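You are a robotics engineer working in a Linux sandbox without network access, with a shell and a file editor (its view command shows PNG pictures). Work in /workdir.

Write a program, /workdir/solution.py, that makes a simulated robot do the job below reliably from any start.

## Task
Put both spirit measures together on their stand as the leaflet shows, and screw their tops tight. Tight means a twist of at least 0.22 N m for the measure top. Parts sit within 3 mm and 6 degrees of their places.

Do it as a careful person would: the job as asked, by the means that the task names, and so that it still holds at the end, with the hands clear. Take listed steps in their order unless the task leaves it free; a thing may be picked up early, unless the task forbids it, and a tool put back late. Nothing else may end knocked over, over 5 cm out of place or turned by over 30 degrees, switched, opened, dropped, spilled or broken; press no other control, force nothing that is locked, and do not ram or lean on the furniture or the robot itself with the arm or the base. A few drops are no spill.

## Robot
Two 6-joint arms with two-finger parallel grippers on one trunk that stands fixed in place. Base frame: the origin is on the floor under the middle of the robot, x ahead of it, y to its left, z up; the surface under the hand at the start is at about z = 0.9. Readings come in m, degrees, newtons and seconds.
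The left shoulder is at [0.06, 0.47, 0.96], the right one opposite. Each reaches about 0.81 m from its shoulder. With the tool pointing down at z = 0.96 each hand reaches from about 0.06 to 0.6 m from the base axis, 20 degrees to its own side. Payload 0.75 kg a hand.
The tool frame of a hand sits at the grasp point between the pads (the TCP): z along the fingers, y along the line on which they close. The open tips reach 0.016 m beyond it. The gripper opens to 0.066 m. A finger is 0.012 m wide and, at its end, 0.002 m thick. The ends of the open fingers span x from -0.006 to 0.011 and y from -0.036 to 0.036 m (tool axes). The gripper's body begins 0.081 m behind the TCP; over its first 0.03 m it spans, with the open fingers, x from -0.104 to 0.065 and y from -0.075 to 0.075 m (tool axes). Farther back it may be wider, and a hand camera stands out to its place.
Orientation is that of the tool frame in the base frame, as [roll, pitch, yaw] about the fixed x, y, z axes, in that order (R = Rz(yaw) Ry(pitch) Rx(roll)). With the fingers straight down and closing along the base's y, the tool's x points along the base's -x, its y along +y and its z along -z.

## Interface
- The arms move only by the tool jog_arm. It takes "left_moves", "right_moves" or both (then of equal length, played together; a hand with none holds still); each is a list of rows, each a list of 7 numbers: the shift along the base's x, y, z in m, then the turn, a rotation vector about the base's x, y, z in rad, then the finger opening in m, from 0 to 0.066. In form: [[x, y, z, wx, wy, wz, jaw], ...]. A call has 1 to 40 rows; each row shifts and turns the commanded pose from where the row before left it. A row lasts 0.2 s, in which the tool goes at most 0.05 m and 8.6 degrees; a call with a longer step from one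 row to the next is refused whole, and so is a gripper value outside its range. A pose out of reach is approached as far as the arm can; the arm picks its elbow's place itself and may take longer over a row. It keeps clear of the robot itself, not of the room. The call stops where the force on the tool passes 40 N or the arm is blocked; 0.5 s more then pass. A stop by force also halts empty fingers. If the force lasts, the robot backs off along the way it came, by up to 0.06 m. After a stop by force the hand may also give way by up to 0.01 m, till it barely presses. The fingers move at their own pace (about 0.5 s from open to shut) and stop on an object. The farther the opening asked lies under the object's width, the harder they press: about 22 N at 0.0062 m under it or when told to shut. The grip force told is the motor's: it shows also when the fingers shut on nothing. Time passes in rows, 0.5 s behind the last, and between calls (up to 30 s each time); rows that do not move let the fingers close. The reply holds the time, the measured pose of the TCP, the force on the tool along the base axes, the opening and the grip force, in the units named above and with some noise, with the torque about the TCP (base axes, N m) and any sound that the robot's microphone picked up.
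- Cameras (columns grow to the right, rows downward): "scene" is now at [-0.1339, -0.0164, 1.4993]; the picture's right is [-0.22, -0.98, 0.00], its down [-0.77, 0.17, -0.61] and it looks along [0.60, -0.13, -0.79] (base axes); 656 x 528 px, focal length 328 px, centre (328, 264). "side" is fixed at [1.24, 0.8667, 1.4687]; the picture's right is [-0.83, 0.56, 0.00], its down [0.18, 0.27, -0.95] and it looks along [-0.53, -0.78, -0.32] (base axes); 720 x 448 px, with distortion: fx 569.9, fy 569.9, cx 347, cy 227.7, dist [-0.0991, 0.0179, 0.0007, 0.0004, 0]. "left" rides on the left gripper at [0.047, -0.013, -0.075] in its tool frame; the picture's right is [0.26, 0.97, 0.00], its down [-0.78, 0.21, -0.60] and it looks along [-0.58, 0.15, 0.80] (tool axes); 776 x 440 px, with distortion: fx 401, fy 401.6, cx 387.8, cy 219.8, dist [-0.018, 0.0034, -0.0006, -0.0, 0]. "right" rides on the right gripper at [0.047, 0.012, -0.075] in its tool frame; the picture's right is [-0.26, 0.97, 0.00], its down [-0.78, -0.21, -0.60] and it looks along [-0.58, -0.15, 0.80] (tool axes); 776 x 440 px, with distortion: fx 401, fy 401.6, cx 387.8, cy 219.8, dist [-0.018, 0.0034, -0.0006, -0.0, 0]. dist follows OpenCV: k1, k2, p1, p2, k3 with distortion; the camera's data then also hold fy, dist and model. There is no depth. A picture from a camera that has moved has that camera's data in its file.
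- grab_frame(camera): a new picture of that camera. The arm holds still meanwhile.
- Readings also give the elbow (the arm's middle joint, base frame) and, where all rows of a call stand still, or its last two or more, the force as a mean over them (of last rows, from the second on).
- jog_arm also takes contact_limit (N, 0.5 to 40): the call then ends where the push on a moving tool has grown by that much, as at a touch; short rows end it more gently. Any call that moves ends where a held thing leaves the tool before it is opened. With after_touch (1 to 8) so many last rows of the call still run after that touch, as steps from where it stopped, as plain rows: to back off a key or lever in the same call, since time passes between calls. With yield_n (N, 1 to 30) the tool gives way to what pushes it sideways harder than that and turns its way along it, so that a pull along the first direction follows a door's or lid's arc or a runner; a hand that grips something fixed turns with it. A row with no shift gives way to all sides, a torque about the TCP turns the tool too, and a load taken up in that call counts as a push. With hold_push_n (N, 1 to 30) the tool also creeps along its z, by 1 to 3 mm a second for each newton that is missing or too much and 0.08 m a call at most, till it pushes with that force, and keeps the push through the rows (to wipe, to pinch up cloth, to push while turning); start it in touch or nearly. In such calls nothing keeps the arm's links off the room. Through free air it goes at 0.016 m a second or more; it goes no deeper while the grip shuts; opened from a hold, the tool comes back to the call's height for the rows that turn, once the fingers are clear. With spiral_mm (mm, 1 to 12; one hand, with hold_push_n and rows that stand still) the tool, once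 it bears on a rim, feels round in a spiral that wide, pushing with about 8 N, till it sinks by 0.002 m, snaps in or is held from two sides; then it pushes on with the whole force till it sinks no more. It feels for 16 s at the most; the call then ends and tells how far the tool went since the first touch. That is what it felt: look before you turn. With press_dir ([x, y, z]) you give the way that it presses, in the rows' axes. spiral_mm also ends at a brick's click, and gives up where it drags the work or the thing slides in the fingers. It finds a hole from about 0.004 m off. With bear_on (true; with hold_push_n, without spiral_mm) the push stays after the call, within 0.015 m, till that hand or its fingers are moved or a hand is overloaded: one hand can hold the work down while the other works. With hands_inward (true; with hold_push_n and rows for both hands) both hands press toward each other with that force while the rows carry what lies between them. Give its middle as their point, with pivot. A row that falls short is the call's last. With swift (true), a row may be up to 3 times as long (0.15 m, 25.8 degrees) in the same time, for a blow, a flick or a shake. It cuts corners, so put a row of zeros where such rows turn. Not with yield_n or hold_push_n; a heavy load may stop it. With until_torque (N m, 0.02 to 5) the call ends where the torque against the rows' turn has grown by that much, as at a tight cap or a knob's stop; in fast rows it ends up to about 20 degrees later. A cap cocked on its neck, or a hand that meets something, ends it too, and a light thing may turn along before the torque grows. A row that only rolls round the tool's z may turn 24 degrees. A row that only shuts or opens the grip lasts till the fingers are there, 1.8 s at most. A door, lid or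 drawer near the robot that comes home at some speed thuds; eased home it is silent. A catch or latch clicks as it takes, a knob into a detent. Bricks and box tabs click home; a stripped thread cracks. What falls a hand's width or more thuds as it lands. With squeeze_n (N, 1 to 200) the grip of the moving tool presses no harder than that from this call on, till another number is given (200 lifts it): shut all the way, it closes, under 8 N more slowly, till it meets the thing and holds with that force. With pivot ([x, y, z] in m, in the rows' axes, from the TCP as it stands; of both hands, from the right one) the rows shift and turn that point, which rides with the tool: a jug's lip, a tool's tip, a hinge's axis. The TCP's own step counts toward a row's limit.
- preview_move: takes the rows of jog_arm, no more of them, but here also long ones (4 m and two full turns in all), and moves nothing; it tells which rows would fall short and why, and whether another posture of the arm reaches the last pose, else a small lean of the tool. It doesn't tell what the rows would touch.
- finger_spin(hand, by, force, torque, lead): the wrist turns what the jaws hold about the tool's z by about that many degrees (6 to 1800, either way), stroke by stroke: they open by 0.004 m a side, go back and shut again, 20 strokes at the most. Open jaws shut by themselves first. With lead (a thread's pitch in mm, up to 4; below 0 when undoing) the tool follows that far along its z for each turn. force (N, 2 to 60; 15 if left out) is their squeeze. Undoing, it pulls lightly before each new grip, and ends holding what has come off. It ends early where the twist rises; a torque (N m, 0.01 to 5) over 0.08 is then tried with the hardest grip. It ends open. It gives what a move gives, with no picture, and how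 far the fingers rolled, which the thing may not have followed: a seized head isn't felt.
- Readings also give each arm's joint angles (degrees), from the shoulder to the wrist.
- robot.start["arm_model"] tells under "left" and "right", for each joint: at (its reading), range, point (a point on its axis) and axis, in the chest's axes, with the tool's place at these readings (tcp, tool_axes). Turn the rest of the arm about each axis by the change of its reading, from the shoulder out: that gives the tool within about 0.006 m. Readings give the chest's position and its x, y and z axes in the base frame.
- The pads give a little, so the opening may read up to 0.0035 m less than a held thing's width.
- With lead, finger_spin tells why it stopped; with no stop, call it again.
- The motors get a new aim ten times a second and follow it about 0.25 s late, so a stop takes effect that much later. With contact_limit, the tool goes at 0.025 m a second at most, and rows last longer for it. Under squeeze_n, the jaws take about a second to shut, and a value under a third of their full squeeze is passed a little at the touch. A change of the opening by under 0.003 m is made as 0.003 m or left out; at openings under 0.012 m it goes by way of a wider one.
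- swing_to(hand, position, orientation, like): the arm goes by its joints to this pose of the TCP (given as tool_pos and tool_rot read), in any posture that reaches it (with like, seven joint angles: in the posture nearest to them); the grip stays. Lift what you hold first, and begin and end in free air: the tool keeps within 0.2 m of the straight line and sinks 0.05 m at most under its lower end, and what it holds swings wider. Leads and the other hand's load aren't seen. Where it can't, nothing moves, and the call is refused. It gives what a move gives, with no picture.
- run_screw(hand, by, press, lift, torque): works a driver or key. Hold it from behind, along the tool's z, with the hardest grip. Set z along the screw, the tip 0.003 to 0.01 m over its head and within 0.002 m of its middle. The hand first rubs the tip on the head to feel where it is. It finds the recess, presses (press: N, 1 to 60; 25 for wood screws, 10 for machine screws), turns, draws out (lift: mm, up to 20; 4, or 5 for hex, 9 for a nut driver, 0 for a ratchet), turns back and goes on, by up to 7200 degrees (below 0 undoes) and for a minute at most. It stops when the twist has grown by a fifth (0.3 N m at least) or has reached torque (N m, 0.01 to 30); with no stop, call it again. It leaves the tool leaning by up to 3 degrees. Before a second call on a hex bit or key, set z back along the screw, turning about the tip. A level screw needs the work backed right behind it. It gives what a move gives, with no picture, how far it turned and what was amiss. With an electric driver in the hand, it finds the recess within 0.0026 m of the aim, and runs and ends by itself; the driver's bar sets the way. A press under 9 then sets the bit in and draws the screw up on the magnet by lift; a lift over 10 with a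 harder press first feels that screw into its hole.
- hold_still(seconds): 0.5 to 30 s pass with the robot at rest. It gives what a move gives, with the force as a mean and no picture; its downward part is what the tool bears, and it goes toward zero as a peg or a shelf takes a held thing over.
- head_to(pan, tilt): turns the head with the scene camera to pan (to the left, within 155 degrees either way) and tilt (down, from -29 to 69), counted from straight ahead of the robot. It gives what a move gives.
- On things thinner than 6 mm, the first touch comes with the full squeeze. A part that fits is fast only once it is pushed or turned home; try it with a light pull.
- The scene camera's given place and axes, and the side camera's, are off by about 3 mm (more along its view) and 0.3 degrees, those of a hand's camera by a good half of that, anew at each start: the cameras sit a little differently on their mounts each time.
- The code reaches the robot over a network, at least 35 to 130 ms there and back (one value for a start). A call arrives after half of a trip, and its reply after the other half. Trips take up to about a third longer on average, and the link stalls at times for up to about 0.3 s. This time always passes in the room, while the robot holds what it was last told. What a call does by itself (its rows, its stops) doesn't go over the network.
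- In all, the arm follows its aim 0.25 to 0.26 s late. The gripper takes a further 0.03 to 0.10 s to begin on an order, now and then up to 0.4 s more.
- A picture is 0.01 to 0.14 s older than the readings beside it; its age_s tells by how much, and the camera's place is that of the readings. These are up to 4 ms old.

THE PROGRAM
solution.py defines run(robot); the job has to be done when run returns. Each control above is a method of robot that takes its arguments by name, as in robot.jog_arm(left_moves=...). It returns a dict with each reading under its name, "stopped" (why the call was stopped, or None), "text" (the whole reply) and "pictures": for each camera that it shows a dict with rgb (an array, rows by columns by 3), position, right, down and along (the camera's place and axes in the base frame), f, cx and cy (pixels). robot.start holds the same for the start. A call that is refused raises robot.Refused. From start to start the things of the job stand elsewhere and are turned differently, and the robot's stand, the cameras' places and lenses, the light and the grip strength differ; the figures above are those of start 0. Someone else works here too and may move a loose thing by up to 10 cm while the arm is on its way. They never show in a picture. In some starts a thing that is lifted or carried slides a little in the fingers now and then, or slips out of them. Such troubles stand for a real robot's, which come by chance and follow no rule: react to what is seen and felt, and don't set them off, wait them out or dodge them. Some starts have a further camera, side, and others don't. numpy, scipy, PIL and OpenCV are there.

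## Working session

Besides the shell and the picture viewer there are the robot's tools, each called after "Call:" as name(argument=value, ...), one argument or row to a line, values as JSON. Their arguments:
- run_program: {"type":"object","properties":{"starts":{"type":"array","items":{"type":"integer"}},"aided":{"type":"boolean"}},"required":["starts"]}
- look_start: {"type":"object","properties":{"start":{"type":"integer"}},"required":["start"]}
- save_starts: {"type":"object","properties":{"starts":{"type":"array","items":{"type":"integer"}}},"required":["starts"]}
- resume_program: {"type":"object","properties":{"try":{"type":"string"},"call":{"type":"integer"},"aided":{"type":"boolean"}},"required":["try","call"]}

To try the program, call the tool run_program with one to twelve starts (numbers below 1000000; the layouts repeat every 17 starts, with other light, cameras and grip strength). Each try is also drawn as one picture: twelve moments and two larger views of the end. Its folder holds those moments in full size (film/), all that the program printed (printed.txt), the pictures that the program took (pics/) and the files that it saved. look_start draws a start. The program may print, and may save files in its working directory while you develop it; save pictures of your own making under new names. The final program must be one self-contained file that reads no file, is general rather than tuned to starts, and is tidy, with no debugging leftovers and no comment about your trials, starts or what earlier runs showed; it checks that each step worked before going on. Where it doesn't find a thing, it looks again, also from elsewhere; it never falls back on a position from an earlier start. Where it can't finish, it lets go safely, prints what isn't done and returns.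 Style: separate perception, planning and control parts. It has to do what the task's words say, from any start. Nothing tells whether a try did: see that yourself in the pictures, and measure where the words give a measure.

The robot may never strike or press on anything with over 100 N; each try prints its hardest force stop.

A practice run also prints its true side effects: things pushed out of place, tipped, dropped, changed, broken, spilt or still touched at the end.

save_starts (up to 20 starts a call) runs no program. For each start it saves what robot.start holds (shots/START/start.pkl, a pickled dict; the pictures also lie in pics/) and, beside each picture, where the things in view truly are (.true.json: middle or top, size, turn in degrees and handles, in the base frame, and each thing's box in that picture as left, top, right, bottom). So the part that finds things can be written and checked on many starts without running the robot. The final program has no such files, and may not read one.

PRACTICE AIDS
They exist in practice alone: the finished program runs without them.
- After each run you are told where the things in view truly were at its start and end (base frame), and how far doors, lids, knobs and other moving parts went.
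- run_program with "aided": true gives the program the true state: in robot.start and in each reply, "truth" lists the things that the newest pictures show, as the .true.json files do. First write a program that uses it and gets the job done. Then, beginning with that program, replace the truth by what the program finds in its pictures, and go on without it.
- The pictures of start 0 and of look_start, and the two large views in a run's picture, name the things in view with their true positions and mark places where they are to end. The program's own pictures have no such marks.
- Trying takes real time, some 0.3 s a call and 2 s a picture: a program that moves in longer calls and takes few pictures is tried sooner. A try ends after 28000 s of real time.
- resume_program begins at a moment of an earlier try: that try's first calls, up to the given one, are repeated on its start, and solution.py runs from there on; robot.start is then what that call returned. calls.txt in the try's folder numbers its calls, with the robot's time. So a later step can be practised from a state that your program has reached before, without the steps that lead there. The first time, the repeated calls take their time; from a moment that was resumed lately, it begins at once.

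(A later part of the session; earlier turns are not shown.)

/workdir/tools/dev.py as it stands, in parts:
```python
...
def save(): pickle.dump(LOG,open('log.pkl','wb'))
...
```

View /workdir/view/a.png

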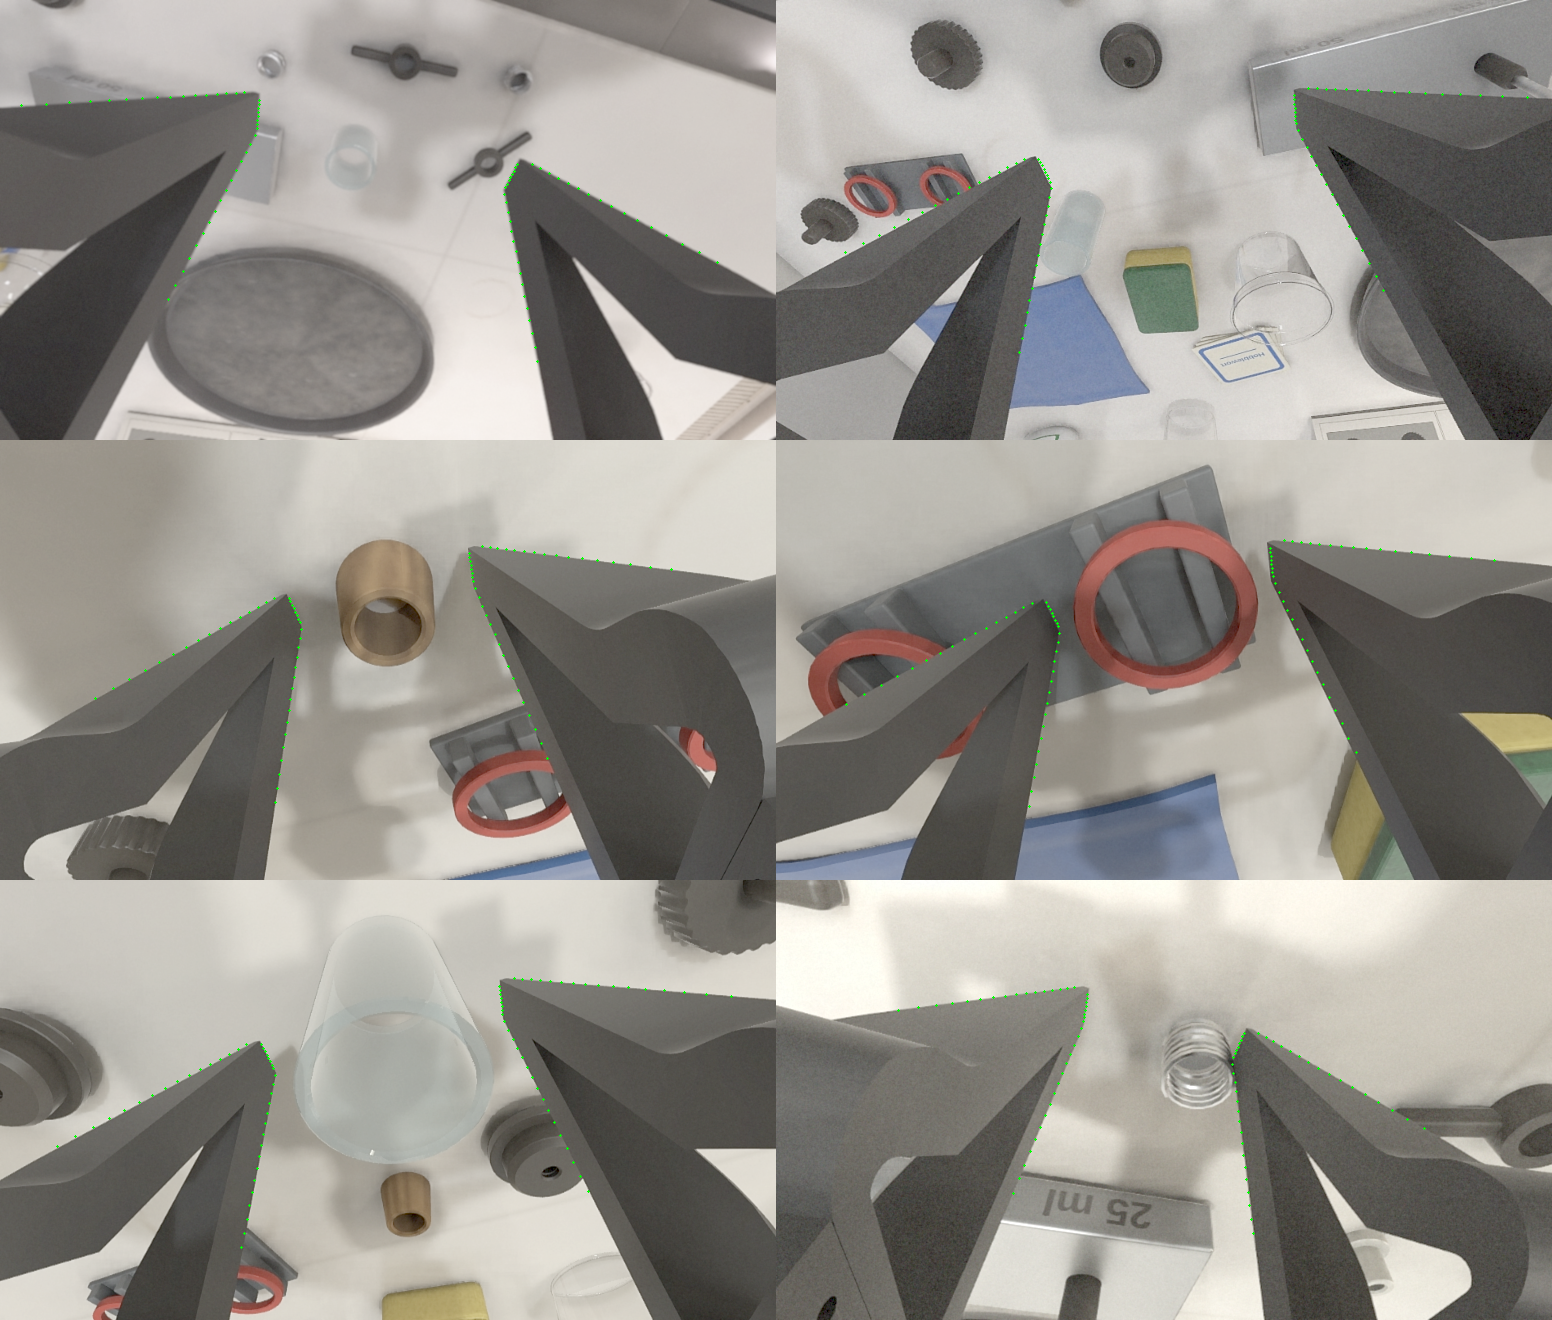

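```bash
cd /workdir; ls; ls tools runs view | head -120; cat tools/dev.py
```

```text
pics
runs
shots
solution.py
start0
tools
view
runs:
002_start1
003_start0
004_start0
005_start0
006_start0
007_start0
008_start0
009_start0
010_start0
010_start14
010_start2
010_start7
011_start0

tools:
__pycache__
dev.py
dims.py
fing.py
fing2.py
geo.py
mont.py
truth.py
vis0.py

view:
a.png
b.png
m.png
m0.png
m1.png
m2.png
import numpy as np, time, os, sys, pickle
from scipy.spatial.transform import Rotation as Rot
def pose(r,h): return np.array(r[h+'_tool_pos']),Rot.from_euler('xyz',r[h+'_tool_rot'],degrees=True)
LOG=[]
D=Rot.from_euler('xyz',[180,0,180],degrees=True)
Z=lambda a:Rot.from_euler('z',a,degrees=True)
Y=lambda a:Rot.from_euler('y',a,degrees=True)
def say(*a): print(*a,file=open('log.txt','a'))
class A:
    def __init__(s,robot,h):
        s.robot=robot;s.h=h;s.p,s.R=pose(robot.start,h);s.jaw=robot.start[h+'_finger_gap'];s.r=robot.start
    def go(s,p,R=None,jaw=None,extra=1,step=.03,**kw):
        R=s.R if R is None else R
        jaw=s.jaw=min(.066,s.jaw if jaw is None else jaw)
        d=np.array(p)-s.p; w=(R*s.R.inv()).as_rotvec()
        n=int(max(np.linalg.norm(d)/step,np.linalg.norm(w)/0.13))+1
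        rows=[list(d/n)+list(w/n)+[jaw]]*n+[[0]*6+[jaw]]*extra
        s.r=r=s.robot.jog_arm(**{s.h+'_moves':rows},**kw)
        s.p=np.array(p,float);s.R=R
        q,Q=pose(r,s.h)
        say(f"{s.h} {np.round(s.p,4)} err {np.round((q-s.p)*1000,1)} {np.round(np.degrees((Q*R.inv()).as_rotvec()),1)} F {r[s.h+'_wrist_force']} gap {r[s.h+'_finger_gap']} {r[s.h+'_grasp_force']} {r['stopped']}",[l for l in r['text'].split('\n') if 'reach' in l or 'sound' in l])
    def shot(s,tag=''):
        g=s.robot.grab_frame(camera=s.h)
        LOG.append(dict(tag=tag,hand=s.h,reading=s.r,pic=g['pictures'][s.h],cmd=(s.p,s.R.as_matrix()),truth=g.get('truth')))
        return g
def save(): pickle.dump(LOG,open('log.pkl','wb'))
def fine(a,p,R=None,n=3,tol=.0008,**kw):
    p=np.array(p,float);a.go(p,R,**kw)
    for i in range(n):
        e=p-pose(a.r,a.h)[0]
        if np.linalg.norm(e)<tol: break
        a.go(a.p+e,step=.005)
```

```bash
cd /workdir; cat tools/vis0.py; cat tools/fing2.py; cat tools/truth.py
```

```text
import numpy as np, cv2, pickle
from scipy.spatial.transform import Rotation as Rot
class View:
    def __init__(s,pic):
        s.rgb=pic['rgb'];R=np.array([pic['right'],pic['down'],pic['along']],float).T
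        u,_,vt=np.linalg.svd(R);s.R=u@vt;s.c=np.array(pic['position'],float)
        s.f=np.array([pic['f'],pic.get('fy',pic['f'])]);s.cc=np.array([pic['cx'],pic['cy']])-.5
        s.k=np.array(pic.get('dist',np.zeros(5)),float)
        s.img=cv2.GaussianBlur(np.sqrt(s.rgb.astype(np.float32)+4)*16,(0,0),.7)
    def pix(s,Q):
        x,y=Q[...,0]/Q[...,2],Q[...,1]/Q[...,2];r=x*x+y*y;k=s.k
        g=1+r*(k[0]+r*k[1])
        return np.stack([x*g+2*k[2]*x*y+k[3]*(r+2*x*x),y*g+k[2]*(r+2*y*y)+2*k[3]*x*y],-1)*s.f+s.cc
    def project(s,P): return s.pix((P-s.c)@s.R)
    def ray(s,uv):
        uv=np.array(uv,float);n=(uv-s.cc)/s.f
        for _ in range(4): n=n+(uv-s.pix(np.append(n,1)))/s.f
        return s.R@np.append(n,1)
    def plane(s,uv,z):
        r=s.ray(uv);return s.c+r*(z-s.c[2])/r[2]

def inside(poly,r,z):
    res=np.zeros(r.shape,bool)
    for (r0,z0),(r1,z1) in zip(poly,np.roll(poly,-1,0)):
        if z0!=z1: res^=((z0>z)!=(z1>z))&(r<r0+(z-z0)*(r1-r0)/(z1-z0))
    return res
def lathe_samples(poly,eye,n=48,clear=False):
    """returns (i,j,t,angle,kind): point = lerp(vertex i, vertex j, t) at angle"""
    S=[];a=np.linspace(0,2*np.pi,n,endpoint=False)
    for i,(r,z) in enumerate(poly):
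        if r>0: S+=[(i,i,0,b,0) for b in a]
        j=(i+1)%len(poly);r1,z1=poly[j]
        if z1-z>1e-3 and r>0:
            sl=(r1-r)/(z1-z);d=np.hypot(*eye[:2]);c=(r+sl*(eye[2]-z))/d
            if abs(c)<1:
                m=max(2,int((z1-z)/.0015))
                for sg in (1,-1): S+=[(i,j,(k+.5)/m,np.arctan2(eye[1],eye[0])+sg*np.arccos(c),1) for k in range(m)]
    S=np.array(S);P,T=lathe_points(poly,S)
    d=eye-P;d/=np.linalg.norm(d,axis=1)[:,None]
    Q=P[:,None]+d[:,None]*np.arange(.0012,.06,.0007)[None,:,None]
    hid=(inside(poly,np.hypot(Q[...,0],Q[...,1])+1e-5,Q[...,2])).any(1)
    return S[~hid]
def lathe_points(poly,S):
    i,j=S[:,0].astype(int),S[:,1].astype(int);p=poly[i]+(poly[j]-poly[i])*S[:,2:3];c,s=np.cos(S[:,3]),np.sin(S[:,3]);d=poly[j]-poly[i]
    T=np.where(S[:,4:5]>0,np.c_[d[:,0]*c,d[:,0]*s,d[:,1]],np.c_[-s,c,0*c])
    return np.c_[p[:,0]*c,p[:,0]*s,p[:,1]],T/np.linalg.norm(T,axis=1)[:,None]
def normals(v,P,T):
    u=v.project(P);t=v.project(P+1e-4*T)-u;t/=np.linalg.norm(t,axis=1)[:,None]+1e-12
    return u,np.c_[-t[:,1],t[:,0]],t
def search(v,u,n,t,L,floor=2.5):
    o=np.arange(-L-1,L+1.01,.5);g=0
    for k in (-1,0,1):
        m=((u+k*t)[:,None]+o[None,:,None]*n[:,None]).astype(np.float32)
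        g=g+cv2.remap(v.img,m[...,0],m[...,1],cv2.INTER_LINEAR,borderMode=cv2.BORDER_REPLICATE)/3
    e=np.sqrt(((g[:,2:]-g[:,:-2])**2).mean(-1));o=o[1:-1]
    pk=(e[:,1:-1]>=e[:,2:])&(e[:,1:-1]>=e[:,:-2])&(e[:,1:-1]>floor)
    sc=pk*np.sqrt(np.minimum(e[:,1:-1],20))*np.exp(-.5*(o[1:-1]/(.6*L))**2);k=sc.argmax(1)+1;r=np.arange(len(u))
    a,b,c=e[r,k-1],e[r,k],e[r,k+1]
    return o[k]+.25*(a-c)/np.minimum(a-2*b+c,-1e-6),np.where(sc.max(1)>0,np.minimum(b/10,1),0)
import sys; sys.path.insert(0,'/workdir/tools')
from vis0 import *
from scipy.optimize import least_squares
from PIL import Image
np.set_printoptions(precision=2,suppress=True,linewidth=200)
def toolview(pic,r,h):
    v=View(pic);R=Rot.from_euler('xyz',r[h+'_tool_rot'],degrees=True).as_matrix();v.c=R.T@(v.c-r[h+'_tool_pos']);v.R=R.T@v.R;return v
V=[]
for s in range(17):
    d=pickle.load(open(f'shots/{s}/start.pkl','rb'))
    for h in ('left','right'): V.append((toolview(d['pictures'][h],d,h),d[h+'_finger_gap'],len(V),h))
n=len(V)
for l in pickle.load(open('runs/011_start0/log.pkl','rb')):
    if l['tag'].endswith('open'): V.append((toolview(l['pic'],l['reading'],l['hand']),l['reading'][l['hand']+'_finger_gap'],int(l['hand']=='right'),l['hand']))
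th=np.array([-3,7.5,16,.21,.29,.25,1.5,0,0,0])
def model(th,g):
    x0,x1,zt,a,b,c,t,g0,g1,ysh=th;P=[];T=[]
    for s in (-1,1):
        d=np.linspace(1,42,16);k=np.linspace(.12,.88,8)
        y=lambda e:s*(g*500+g0+e)
        P+=[np.c_[x0-a*d,y(g1*d),zt-d],np.c_[x0+(x1-x0)*k,y(0*k),zt+0*k],np.c_[x1+b*d,y(t+c*d),zt-d]]
        T+=[np.tile([-a,0,-1],(16,1)),np.tile([1,0,0],(8,1)),np.tile([b,s*c,-1],(16,1))]
    return np.vstack(P)/1000,np.vstack(T)
off=np.zeros((n,3))
for it,L in enumerate((16,12,8,5,3,2)):
    C=[]
    for v,g,i,h in V:
        P,T=model(th,g);u,nn,t=normals(v,P-off[i]/1000,T);d,w=search(v,u,nn,t,L,4);w*=(u[:,0]>3)&(u[:,0]<772)&(u[:,1]<436);C.append((u,nn,d,w))
    def f(z):
        o=[z[10:]*.1,(z[:10]-th)*[.1,.1,.1,3,3,3,.1,.1,3,1]*(1 if it>1 else 100),z[10:].reshape(-1,3).mean(0)*3]
        for (v,g,i,h),(u,nn,d,w) in zip(V,C): o.append(w*(((v.project(model(z[:10],g)[0]-z[10+3*i:13+3*i]/1000)-u)*nn).sum(1)-d))
        return np.concatenate(o)
    r=least_squares(f,np.r_[th,off.ravel()],loss='cauchy',f_scale=L/5,max_nfev=8);th=r.x[:10];off=r.x[10:].reshape(-1,3);print(L,th,np.median(np.abs(r.fun)))
print(np.c_[off[0::2],off[1::2]],off.std(0))
print(np.array([v.c*1000+off[i] for v,g,i,h in V[:n]]).reshape(17,6).std(0))
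T_=[]
for v,g,i,h in V[4:6]+V[-6:-2]:
    im=(np.sqrt(v.rgb/255)*255).astype(np.uint8)
    for p in v.project(model(th,g)[0]-off[i]/1000): cv2.circle(im,tuple(int(round(a)) for a in p),1,(0,255,0),-1)
    T_.append(im)
Image.fromarray(np.vstack([np.hstack(T_[i:i+2]) for i in (0,2,4)])).save('view/a.png')
import json,glob,sys
def things(start):
    out={}
    for f in sorted(glob.glob(f'/workdir/shots/{start}/pics/*.true.json')):
        for t in json.load(open(f))['things']:
            out[(t['name'],tuple(t['centre']))]=t
    return sorted(out.values(),key=lambda t:t['name'])
if __name__=='__main__':
    for s in range(17):
        T=things(s)
        print(s,len(T),' | '.join(f"{t['name'].split()[-1][:4]} {t['centre'][0]:.2f},{t['centre'][1]:.2f}"+(f" yaw{t['yaw']:.0f} z{t['foot_top_z'][0]}" if 'stand' in t['name'] else '')+(f" T{t['tilt']}" if t['tilt'] else '') for t in T))
```

View /workdir/start0/pics/000_scene.png

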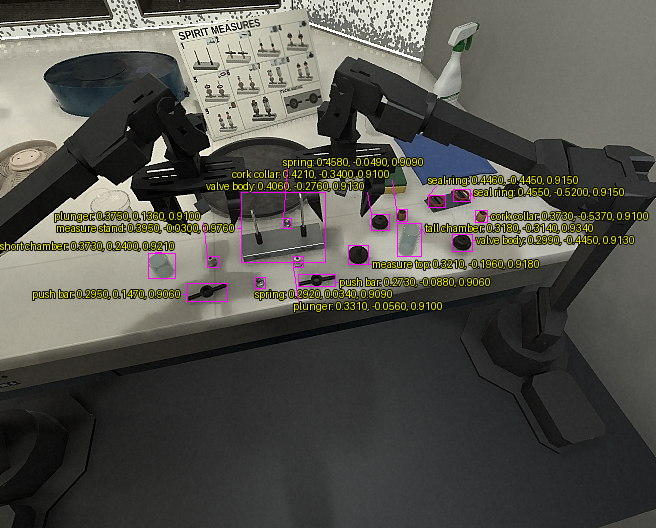

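```bash
cd /workdir; cat tools/dims.py; python -c "
import pickle,numpy as np
L=pickle.load(open('runs/010_start2/log.pkl','rb'))
for i,l in enumerate(L): print(i,l['tag'],l['hand'],l['reading'].get(l['hand']+'_tool_pos'),l['reading'].get(l['hand']+'_tool_rot'),len(l['truth'] or []))
print(L[5]['truth'])
d=pickle.load(open('shots/0/start.pkl','rb'));print(d['arm_model']['right'])
" | cut -c1-1500
```

```text
import sys; sys.path.insert(0,'/workdir/tools')
from vis0 import *
from scipy.optimize import least_squares
from PIL import Image
np.set_printoptions(precision=2,suppress=True,linewidth=200)
M={
'body':(dict(h=3.5,rb=12,rf=20.5,z1=8,z2=14,rs=16.5,z3=23,rt=15),lambda h,rb,rf,z1,z2,rs,z3,rt:[(h,0),(rb,0),(rf,z1),(rf,z2),(rs,z2),(rs,z3),(rt,26),(h,26)]),
'top':(dict(h=3.2,r=21.5,z1=14,rs=7,z2=34.5,rt=5.8),lambda h,r,z1,rs,z2,rt:[(h,0),(r,0),(r,z1),(rs,z1),(rs,z2),(rt,36),(0,36),(0,10),(h,10)]),
'cork':(dict(h=7.3,rb=12,rt=10),lambda h,rb,rt:[(h,0),(rb,0),(rt,21),(h,21)]),
'ring':(dict(h=17,r=21),lambda h,r:[(h,0),(r,0),(r,5),(h,5)]),
'tall':(dict(h=17,r=20),lambda h,r:[(h,0),(r,0),(r,68),(h,68)]),
'short':(dict(h=17,r=20),lambda h,r:[(h,0),(r,0),(r,42),(h,42)]),
'plunger':(dict(h=3.5,r=10.5,z1=4,rs=6.8),lambda h,r,z1,rs:[(h,0),(r,0),(r,z1),(rs,z1),(rs,20),(h,20)]),
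'spring':(dict(h=7,r=9),lambda h,r:[(h,0),(r,0),(r,18),(h,18)]),
'bar':(dict(h=7,r=12),lambda h,r:[(h,0),(r,0),(r,12),(h,12)]),
}
POS={'top':(.321,-.196,.9),'body':(.299,-.445,.9),'tall':(.318,-.314,.9),'cork':(.373,-.537,.9),'ring':(.446,-.445,.913),'spring':(.292,.034,.9),'plunger':(.375,.136,.9),'short':(.373,.24,.9),'bar':(.295,.147,.9)}
L7=pickle.load(open('runs/007_start0/log.pkl','rb'));L11=pickle.load(open('runs/011_start0/log.pkl','rb'))
def fitpose(v,poly,x,Ls):
    for L in Ls:
        R=Rot.from_rotvec(x[3:]).as_matrix();S=lathe_samples(poly,(v.c-x[:3])@R);P,T=lathe_points(poly,S)
        u,n,t=normals(v,P@R.T+x[:3],T@R.T);d,w=search(v,u,n,t,L);x0=x.copy()
        f=lambda x:np.r_[w*(((v.project(Rot.from_rotvec(x[3:]).apply(P)+x[:3])-u)*n).sum(1)-d),(x[3:]-x0[3:])*30]
        x=least_squares(f,x,loss='cauchy',f_scale=L/4,x_scale=[.001]*3+[.02]*3).x
    return x
def coarse(v,poly,x):
    R=Rot.from_rotvec(x[3:]).as_matrix();S=lathe_samples(poly,(v.c-x[:3])@R);P,T=lathe_points(poly,S)
    u,n,t=normals(v,P@R.T+x[:3],T@R.T)
    im=cv2.GaussianBlur(v.img,(0,0),1.5);gx=cv2.Sobel(im,-1,1,0)/8;gy=cv2.Sobel(im,-1,0,1)/8
    best=(0,)
    for s in (.9,.95,1,1.05,1.1):
      us=(u-u.mean(0))*s+u.mean(0)
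      for dx in range(-60,61,2):
        dy=np.arange(-50,51,2);X=np.clip(np.round(us[:,0]+dx).astype(int),0,775)[None];Y=np.clip(np.round(us[None,:,1]+dy[:,None]).astype(int),0,439)
        e=np.minimum(np.abs(gx[Y,X]*n[:,0:1]+gy[Y,X]*n[:,1:2]).max(-1),5)-.5*np.minimum(np.abs(gx[Y,X]*t[:,0:1]+gy[Y,X]*t[:,1:2]).max(-1),5);e=e.mean(1)
        if e.max()>best[0]: best=(e.max(),dx,dy[e.argmax()],s)
    c=(P@R.T).mean(0)+x[:3];r=v.ray(v.project(c)+best[1:3]);x=x.copy();x[:3]+=v.c+r*((c-v.c)@v.R[:,2])/best[3]-c
    return x
tiles=[]
for name in sys.argv[1:]:
    par,fn=M[name];th=np.array(list(par.values()),float);poly=lambda th:np.array(fn(*th))/1000
    V=[];X=[]
    for l in L7:
        if l['tag']==name and name!='bar': V.append(View(l['pic']));X.append(np.r_[POS[name],0,0,0.])
    for l in L11:
        if l['tag']==name+' open': V.append(View(l['pic']));X.append(np.r_[POS[name],0,0,0.])
        if l['tag']==name+' shut': h=l['hand'];p0=np.array(l['reading'][h+'_tool_pos']);R0=Rot.from_matrix(l['cmd'][1]);off=R0.inv().apply([0,0,POS[name][2]-p0[2]]);s=1 if h=='right' else -1
        if l['tag'] in (name+' side',name+' under') and name!='ring':
            Z=lambda a:Rot.from_euler('z',a,degrees=True)
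            D=Rot.from_euler('xyz',[180,0,180],degrees=True)
            p,R=((.2,-.06*s,1.128),Z(90*s)*D) if 'side' in l['tag'] else ((.2,-.05*s,1.112),Z(90*s)*Rot.from_euler('y',-55,degrees=True)*D)
            V.append(View(l['pic']));X.append(np.r_[R.apply(off)+p,(R*R0.inv()).as_rotvec()])
    X=[fitpose(v,poly(th),coarse(v,poly(th),x),[6,4,3]) for v,x in zip(V,X)]
    for L in (4,3,3,2,2):
        C=[]
        for v,x in zip(V,X):
            R=Rot.from_rotvec(x[3:]).as_matrix();S=lathe_samples(poly(th),(v.c-x[:3])@R);P,T=lathe_points(poly(th),S)
            u,n,t=normals(v,P@R.T+x[:3],T@R.T);C.append((S,u,n)+search(v,u,n,t,L))
        z0=np.r_[th,np.ravel(X)]
        def f(z):
            o=[(z[:len(th)]-z0[:len(th)])*.5]
            for v,x,x0,(S,u,n,d,w) in zip(V,z[len(th):].reshape(-1,6),X,C):
                P,_=lathe_points(poly(z[:len(th)]),S);o+=[w*(((v.project(Rot.from_rotvec(x[3:]).apply(P)+x[:3])-u)*n).sum(1)-d),(x[3:]-x0[3:])*10]
            return np.concatenate(o)
        z=least_squares(f,z0,loss='cauchy',f_scale=L/5,x_scale=[1]*len(th)+([.001]*3+[.02]*3)*len(X),max_nfev=15).x;th=z[:len(th)];X=list(z[len(th):].reshape(-1,6))
    print(name,{k:round(float(t),2) for k,t in zip(par,th)})
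    row=[]
    for v,x in zip(V,X):
        if np.linalg.norm(x[:3]-POS[name])<.03: print('   ',(x[:3]-POS[name])*1000,np.degrees(x[3:5]))
        R=Rot.from_rotvec(x[3:]).as_matrix();P,T=lathe_points(poly(th),lathe_samples(poly(th),(v.c-x[:3])@R));u=v.project(P@R.T+x[:3])
        c=(u.max(0)+u.min(0))/2;k=300/(np.ptp(u,axis=0).max()*1.15);A=np.array([[k,0,150-k*c[0]],[0,k,150-k*c[1]]])
        im=cv2.warpAffine((np.sqrt(v.rgb/255)*255).astype(np.uint8),A,(300,300),flags=cv2.INTER_CUBIC)
        for p in (u-c)*k+150: cv2.circle(im,tuple(int(round(a)) for a in p),1,(0,255,0),-1)
        row.append(im)
    tiles.append(np.hstack(row+[np.zeros((300,300,3),np.uint8)]*(6-len(row))))
Image.fromarray(np.vstack(tiles)).save('view/a.png')
0 scene scene None None 16
1 scene scene None None 16
2 scene scene None None 16
3 rep0+1 right [0.2221, -0.2687, 1.061] [179.7, -0.3, -159.9] 16
4 rep0-1 right [0.2159, -0.2716, 1.0642] [179.6, 0.1, -159.9] 16
5 rep1+1 right [0.2209, -0.2671, 1.0609] [179.8, -0.2, -159.9] 16
6 rep1-1 right [0.2185, -0.2741, 1.0632] [179.7, -0.1, -159.8] 16
7 rep2+1 right [0.2181, -0.2722, 1.0646] [179.6, 0.1, -159.9] 16
8 rep2-1 right [0.2182, -0.2716, 1.0631] [179.5, 0.3, -159.9] 16
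9 rep3+1 right [0.2181, -0.2726, 1.0639] [179.4, 0.3, -160.0] 16
10 rep3-1 right [0.2203, -0.2695, 1.0616] [-179.9, -0.5, -159.7] 16
11 rep4+1 right [0.2198, -0.2705, 1.0613] [179.7, -0.7, -159.8] 16
12 rep4-1 right [0.2178, -0.2724, 1.0629] [179.3, 0.5, -160.0] 16
13 rep5+1 right [0.2178, -0.2713, 1.0639] [179.5, 0.5, -159.9] 16
14 rep5-1 right [0.2176, -0.2712, 1.0639] [179.4, 0.4, -160.2] 16
15 grid right [0.2008, -0.45, 1.056] [179.4, 0.3, -179.8] 16
16 grid right [0.1968, -0.5482, 1.085] [179.0, 0.4, -170.0] 16
17 grid right [0.2932, -0.454, 1.0434] [178.7, 0.0, -140.2] 16
18 grid right [0.3461, -0.5526, 1.0426] [178.4, 0.9, -100.0] 16
19 grid right [0.4973, -0.4541, 1.0507] [178.3, 1.0, -70.4] 16
20 grid right [0.3999, -0.2524, 1.0455] [-178.9, 0.9, 110.2] 16
21 grid right [0.2504, -0.299, 1.0813] [-179.7, 10.4, 139.9] 16
22 grid right [0.2979, -0.2022, 1.103] [179.4, 0.1, -135.3] 16
23 grid right [0.2465, -0.1034, 1.1024] [179.7, 0.3, -170.1] 16
24 grid right [0.22, -0.0521, 1.1031] [179.7, 0.6, 159.9] 16
25 grid right [0.2978, -0.151, 1.1029] [179.1, -14.6, -120.0] 16
26 grid right [0.3495, -0.2484, 1.0955] [179.8, 18.9, -159.4] 16
27 grid right [0.3006, -0.3493, 1.0372] [179.3, -18.8, -159.7] 16
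28 grid right [0.1987, -0.3006, 1.1007] [-179.6, -0.2, -180.0] 16
29 grid left [0.151, 0.301, 1.1064] [-179.9, 0.1, 169.8] 16
30 grid left [0.1986, 0.2051, 1.0654] [180.0, 0.0, 179.7] 16
31 grid left [0.2504, 0.3006, 1.053] [-178.8, -0.6, 130.0] 16
32 grid left [0.3457, 0.3517, 1.0739] [-178.3, 0.1, 90.1] 16
33 grid left [0.2206, 0.1009, 1.1025] [-179.8, 0.0, 160.1] 16
34 grid left [0.199, 0.0316, 1.103] [-179.7, 0.3, -169.9] 16
35 grid left [0.3013, 0.1968, 1.0949] [-178.5, -16.2, 119.9] 16
36 grid left [0.3016, 0.2501, 1.101] [-179.0, 13.9, 129.9] 16
[{'name': 'measure stand', 'centre': [0.395, -0.045, 0.976], 'size': [0.19, 0.07, 0.152], 'yaw': -91.0, 'tilt': 0, 'foot_top_z': [0.9, 1.052]}, {'name': 'push bar', 'centre': [0.283, 0.136, 0.906], 'size': [0.084, 0.024, 0.012], 'yaw': -87.0, 'tilt': 0, 'foot_top_z': [0.9, 0.912]}, {'name': 'spring', 'centre': [0.272, 0.224, 0.909], 'size': [0.019, 0.018, 0.018], 'yaw': -25.0, 'tilt': 0, 'foot_top_z': [0.9, 0.918]}, {'name': 'valve body', 'centre': [0.289, -0.119, 0.913], 'size': [0.043, 0.041, 0.026], 'yaw': 124.0, 'tilt': 0, 'foot_top_z': [0.9, 0.926]}, {'name': 'seal ring', 'centre': [0.392, -0.407, 0.915], 'size': [0.043, 0.042, 0.005], 'yaw': -98.0, 'tilt': 0, 'foot_top_z': [0.913, 0.918]}, {'name': 'plunger', 'centre': [0.415, 0.317, 0.91], 'size': [0.022, 0.021, 0.02], 'yaw': 98.0, 'tilt': 0, 'foot_top_z': [0.9, 0.92]}, {'name': 'short chamber', 'centre': [0.364, 0.113, 0.921], 'size': [0.041, 0.04, 0.042], 'yaw': 38.0, 'tilt': 0, 'foot_top_z': [0.9, 0.942]}, {'name': 'cork collar', 'centre': [0.476, -0.493, 0.91], 'size': [0.025, 0.024, 0.021], 'yaw': 11.0, 'tilt': 0, 'foot_top_z': [0.9, 0.921]}, {'name': 'push bar', 'centre': [0.346, 0.231, 0.906], 'size': [0.084, 0.024, 0.012], 'yaw': 144.0, 'tilt': 0, 'foot_top_z':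 [0.9, 0.912]}, {'name': 'spring', 'centre': [0.31, 0.038, 0.909], 'size': [0.019, 0.018, 0.018], 'yaw': -104.0, 'tilt': 0, 'foot_top_z': [0.9, 0.918]}, {'name': 'valve body', 'centre': [0.333, -0.215, 0.913], 'size': [0.043, 0.041, 0.026], 'yaw': 150.0, 
{'at': [59.55, 8.47, 0.0, 67.66, 0.07, 104.37, 59.41], 'range': [[-175.0, 175.0], [-104.0, 70.0], [0.0, 0.0], [2.0, 178.0], [-175.0, 175.0], [-105.0, 126.0], [-175.0, 175.0]], 'point': [[0.06, -0.47, -0.048], [0.06, -0.47, 0.0], [0.06, -0.47, 0.0], [0.1122, -0.3811, 0.288], [0.2107, -0.2138, 0.3359], [0.2599, -0.1301, 0.3599], [0.2593, -0.1308, 0.2551]], 'axis': [[0.0, 0.0, 1.0], [-0.862, 0.5068, 0.0], [0.0, 0.0, 0.0], [-0.862, 0.5068, 0.0], [0.4921, 0.8369, 0.2397], [-0.8622, 0.5066, 0.0012], [-0.0054, -0.007, -1.0]], 'slides': [False, False, False, False, False, False, False], 'tcp': [0.2589, -0.1315, 0.1601], 'tool_axes': [[-1.0, -0.0019, 0.0047], [-0.0019, 1.0, -0.007], [-0.0046, -0.007, -1.0]]}
```

```bash
cd /workdir; python -c "
import pickle,numpy as np
from PIL import Image
L=pickle.load(open('runs/007_start0/log.pkl','rb'))
print([(i,l['tag']) for i,l in enumerate(L)])
S=[l for l in L if 'stand' in l['tag']][:2]
L=pickle.load(open('runs/010_start2/log.pkl','rb'))
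ims=[l['pic']['rgb'] for l in S]+[L[i]['pic']['rgb'] for i in (23,24,25,33)]
while len(ims)<6: ims.append(ims[0]*0)
Image.fromarray(np.vstack([np.hstack([x[::-1,::-1] for x in ims[i:i+2]]) for i in (0,2,4)])).save('view/a.png')
"
```

```text
[(0, 'bar'), (1, 'bar'), (2, 'bar'), (3, 'top'), (4, 'top'), (5, 'top'), (6, 'body'), (7, 'body'), (8, 'body'), (9, 'tall'), (10, 'tall'), (11, 'tall'), (12, 'cork'), (13, 'cork'), (14, 'cork'), (15, 'ring'), (16, 'ring'), (17, 'ring'), (18, 'stand'), (19, 'stand'), (20, 'stand'), (21, 'stand'), (22, 'stand'), (23, 'stand'), (24, 'stand'), (25, 'stand'), (26, 'stand'), (27, 'spring'), (28, 'spring'), (29, 'spring'), (30, 'plunger'), (31, 'plunger'), (32, 'plunger'), (33, 'short'), (34, 'short'), (35, 'short')]
```

View /workdir/view/a.png

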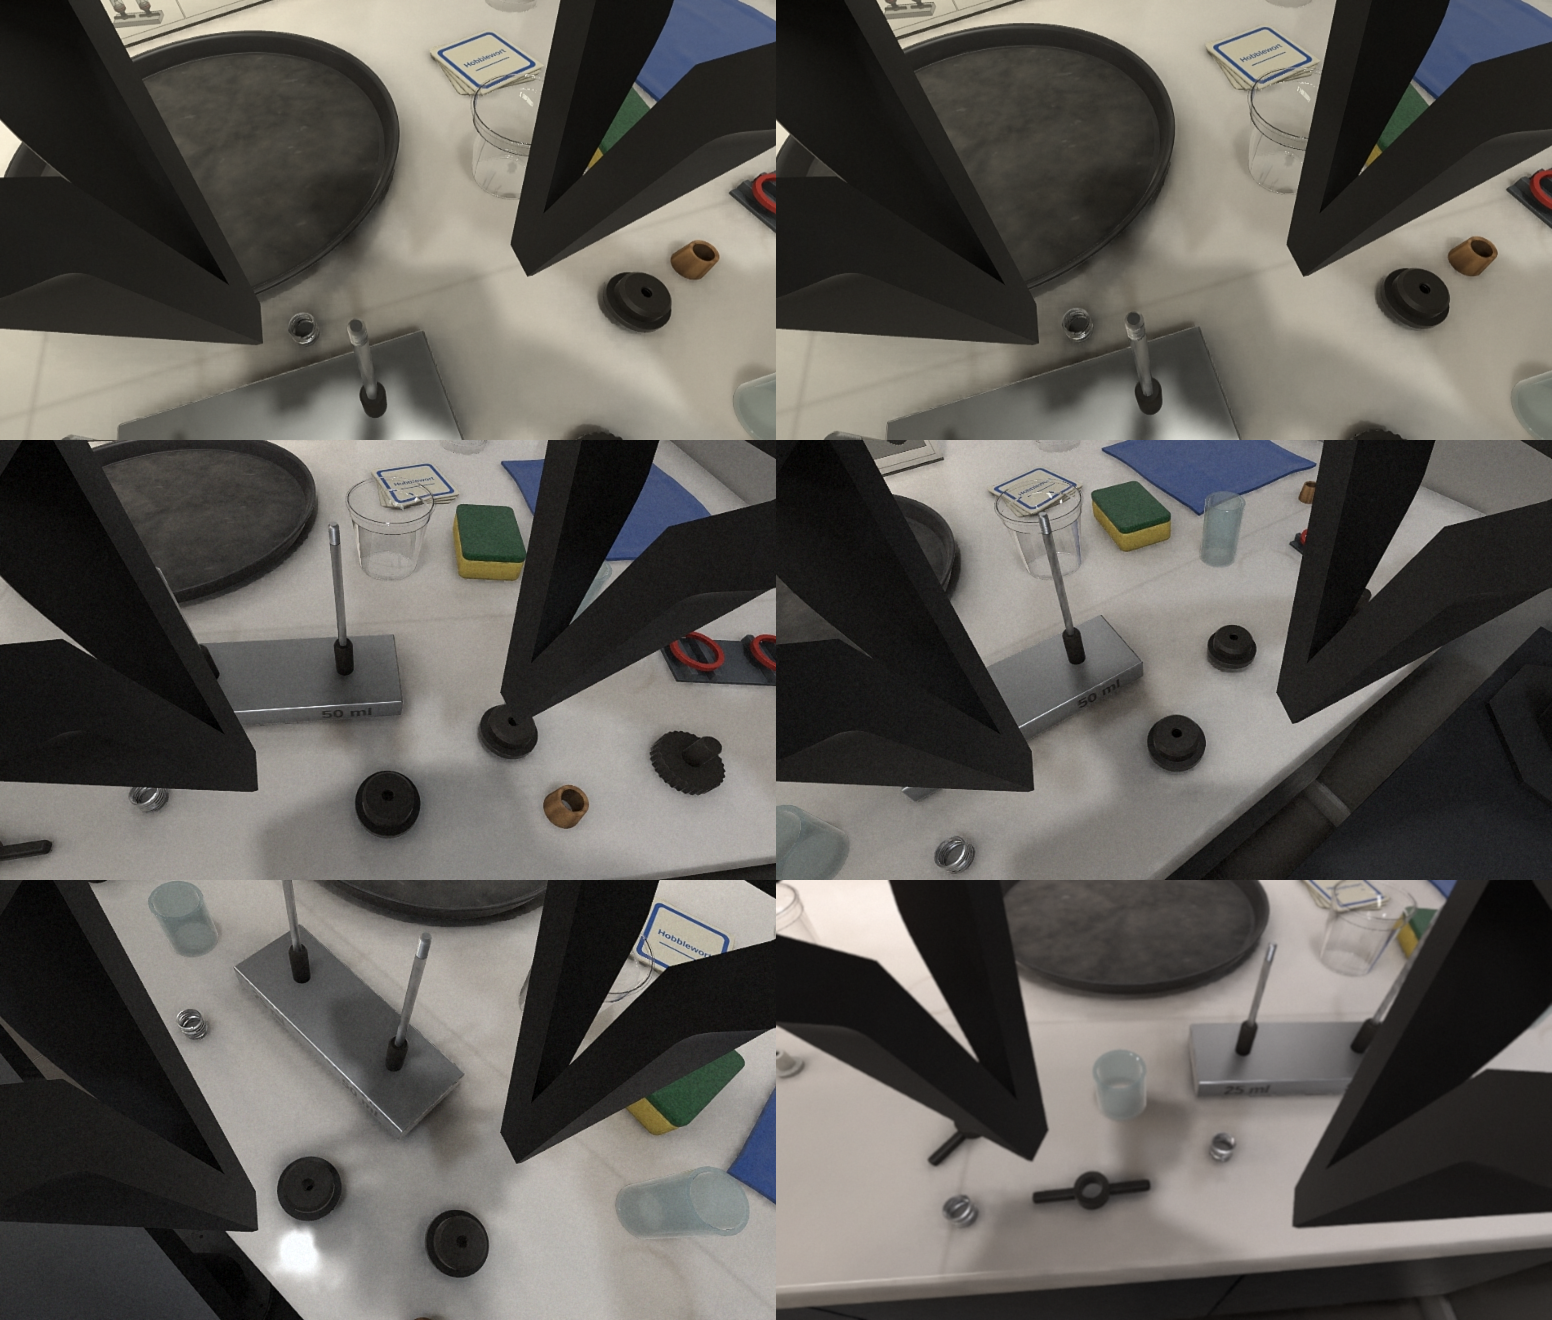

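```bash
cd /workdir; python -c "
import pickle,numpy as np
from PIL import Image
L=pickle.load(open('runs/011_start0/log.pkl','rb'))
print([(i,l['tag'],l['reading'][l['hand']+'_finger_gap']) for i,l in enumerate(L) if 'held' in l['tag'] or 'shut' in l['tag']])
S=[l for l in L if l['tag'] in('top held','body held','cork held','tall held','plunger held','bar held')]
ims=[(np.sqrt(l['pic']['rgb']/255)*255).astype(np.uint8) for l in S]
Image.fromarray(np.vstack([np.hstack([x[::-1,::-1] for x in ims[i:i+2]]) for i in (0,2,4)])).resize((1240,1056)).save('view/a.png')
"
```

```text
[(1, 'top shut', 0.0444), (2, 'top held', 0.0444), (6, 'body shut', 0.0315), (7, 'body held', 0.0315), (11, 'cork shut', 0.0235), (12, 'cork held', 0.0235), (16, 'ring shut', 0.0279), (17, 'ring held', 0.024), (21, 'tall shut', 0.0407), (22, 'tall held', 0.0407), (26, 'spring shut', 0.018), (27, 'spring held', 0.018), (31, 'plunger shut', 0.0132), (32, 'plunger held', 0.0132), (37, 'bar shut', 0.0235), (38, 'bar held', 0.0235)]
```

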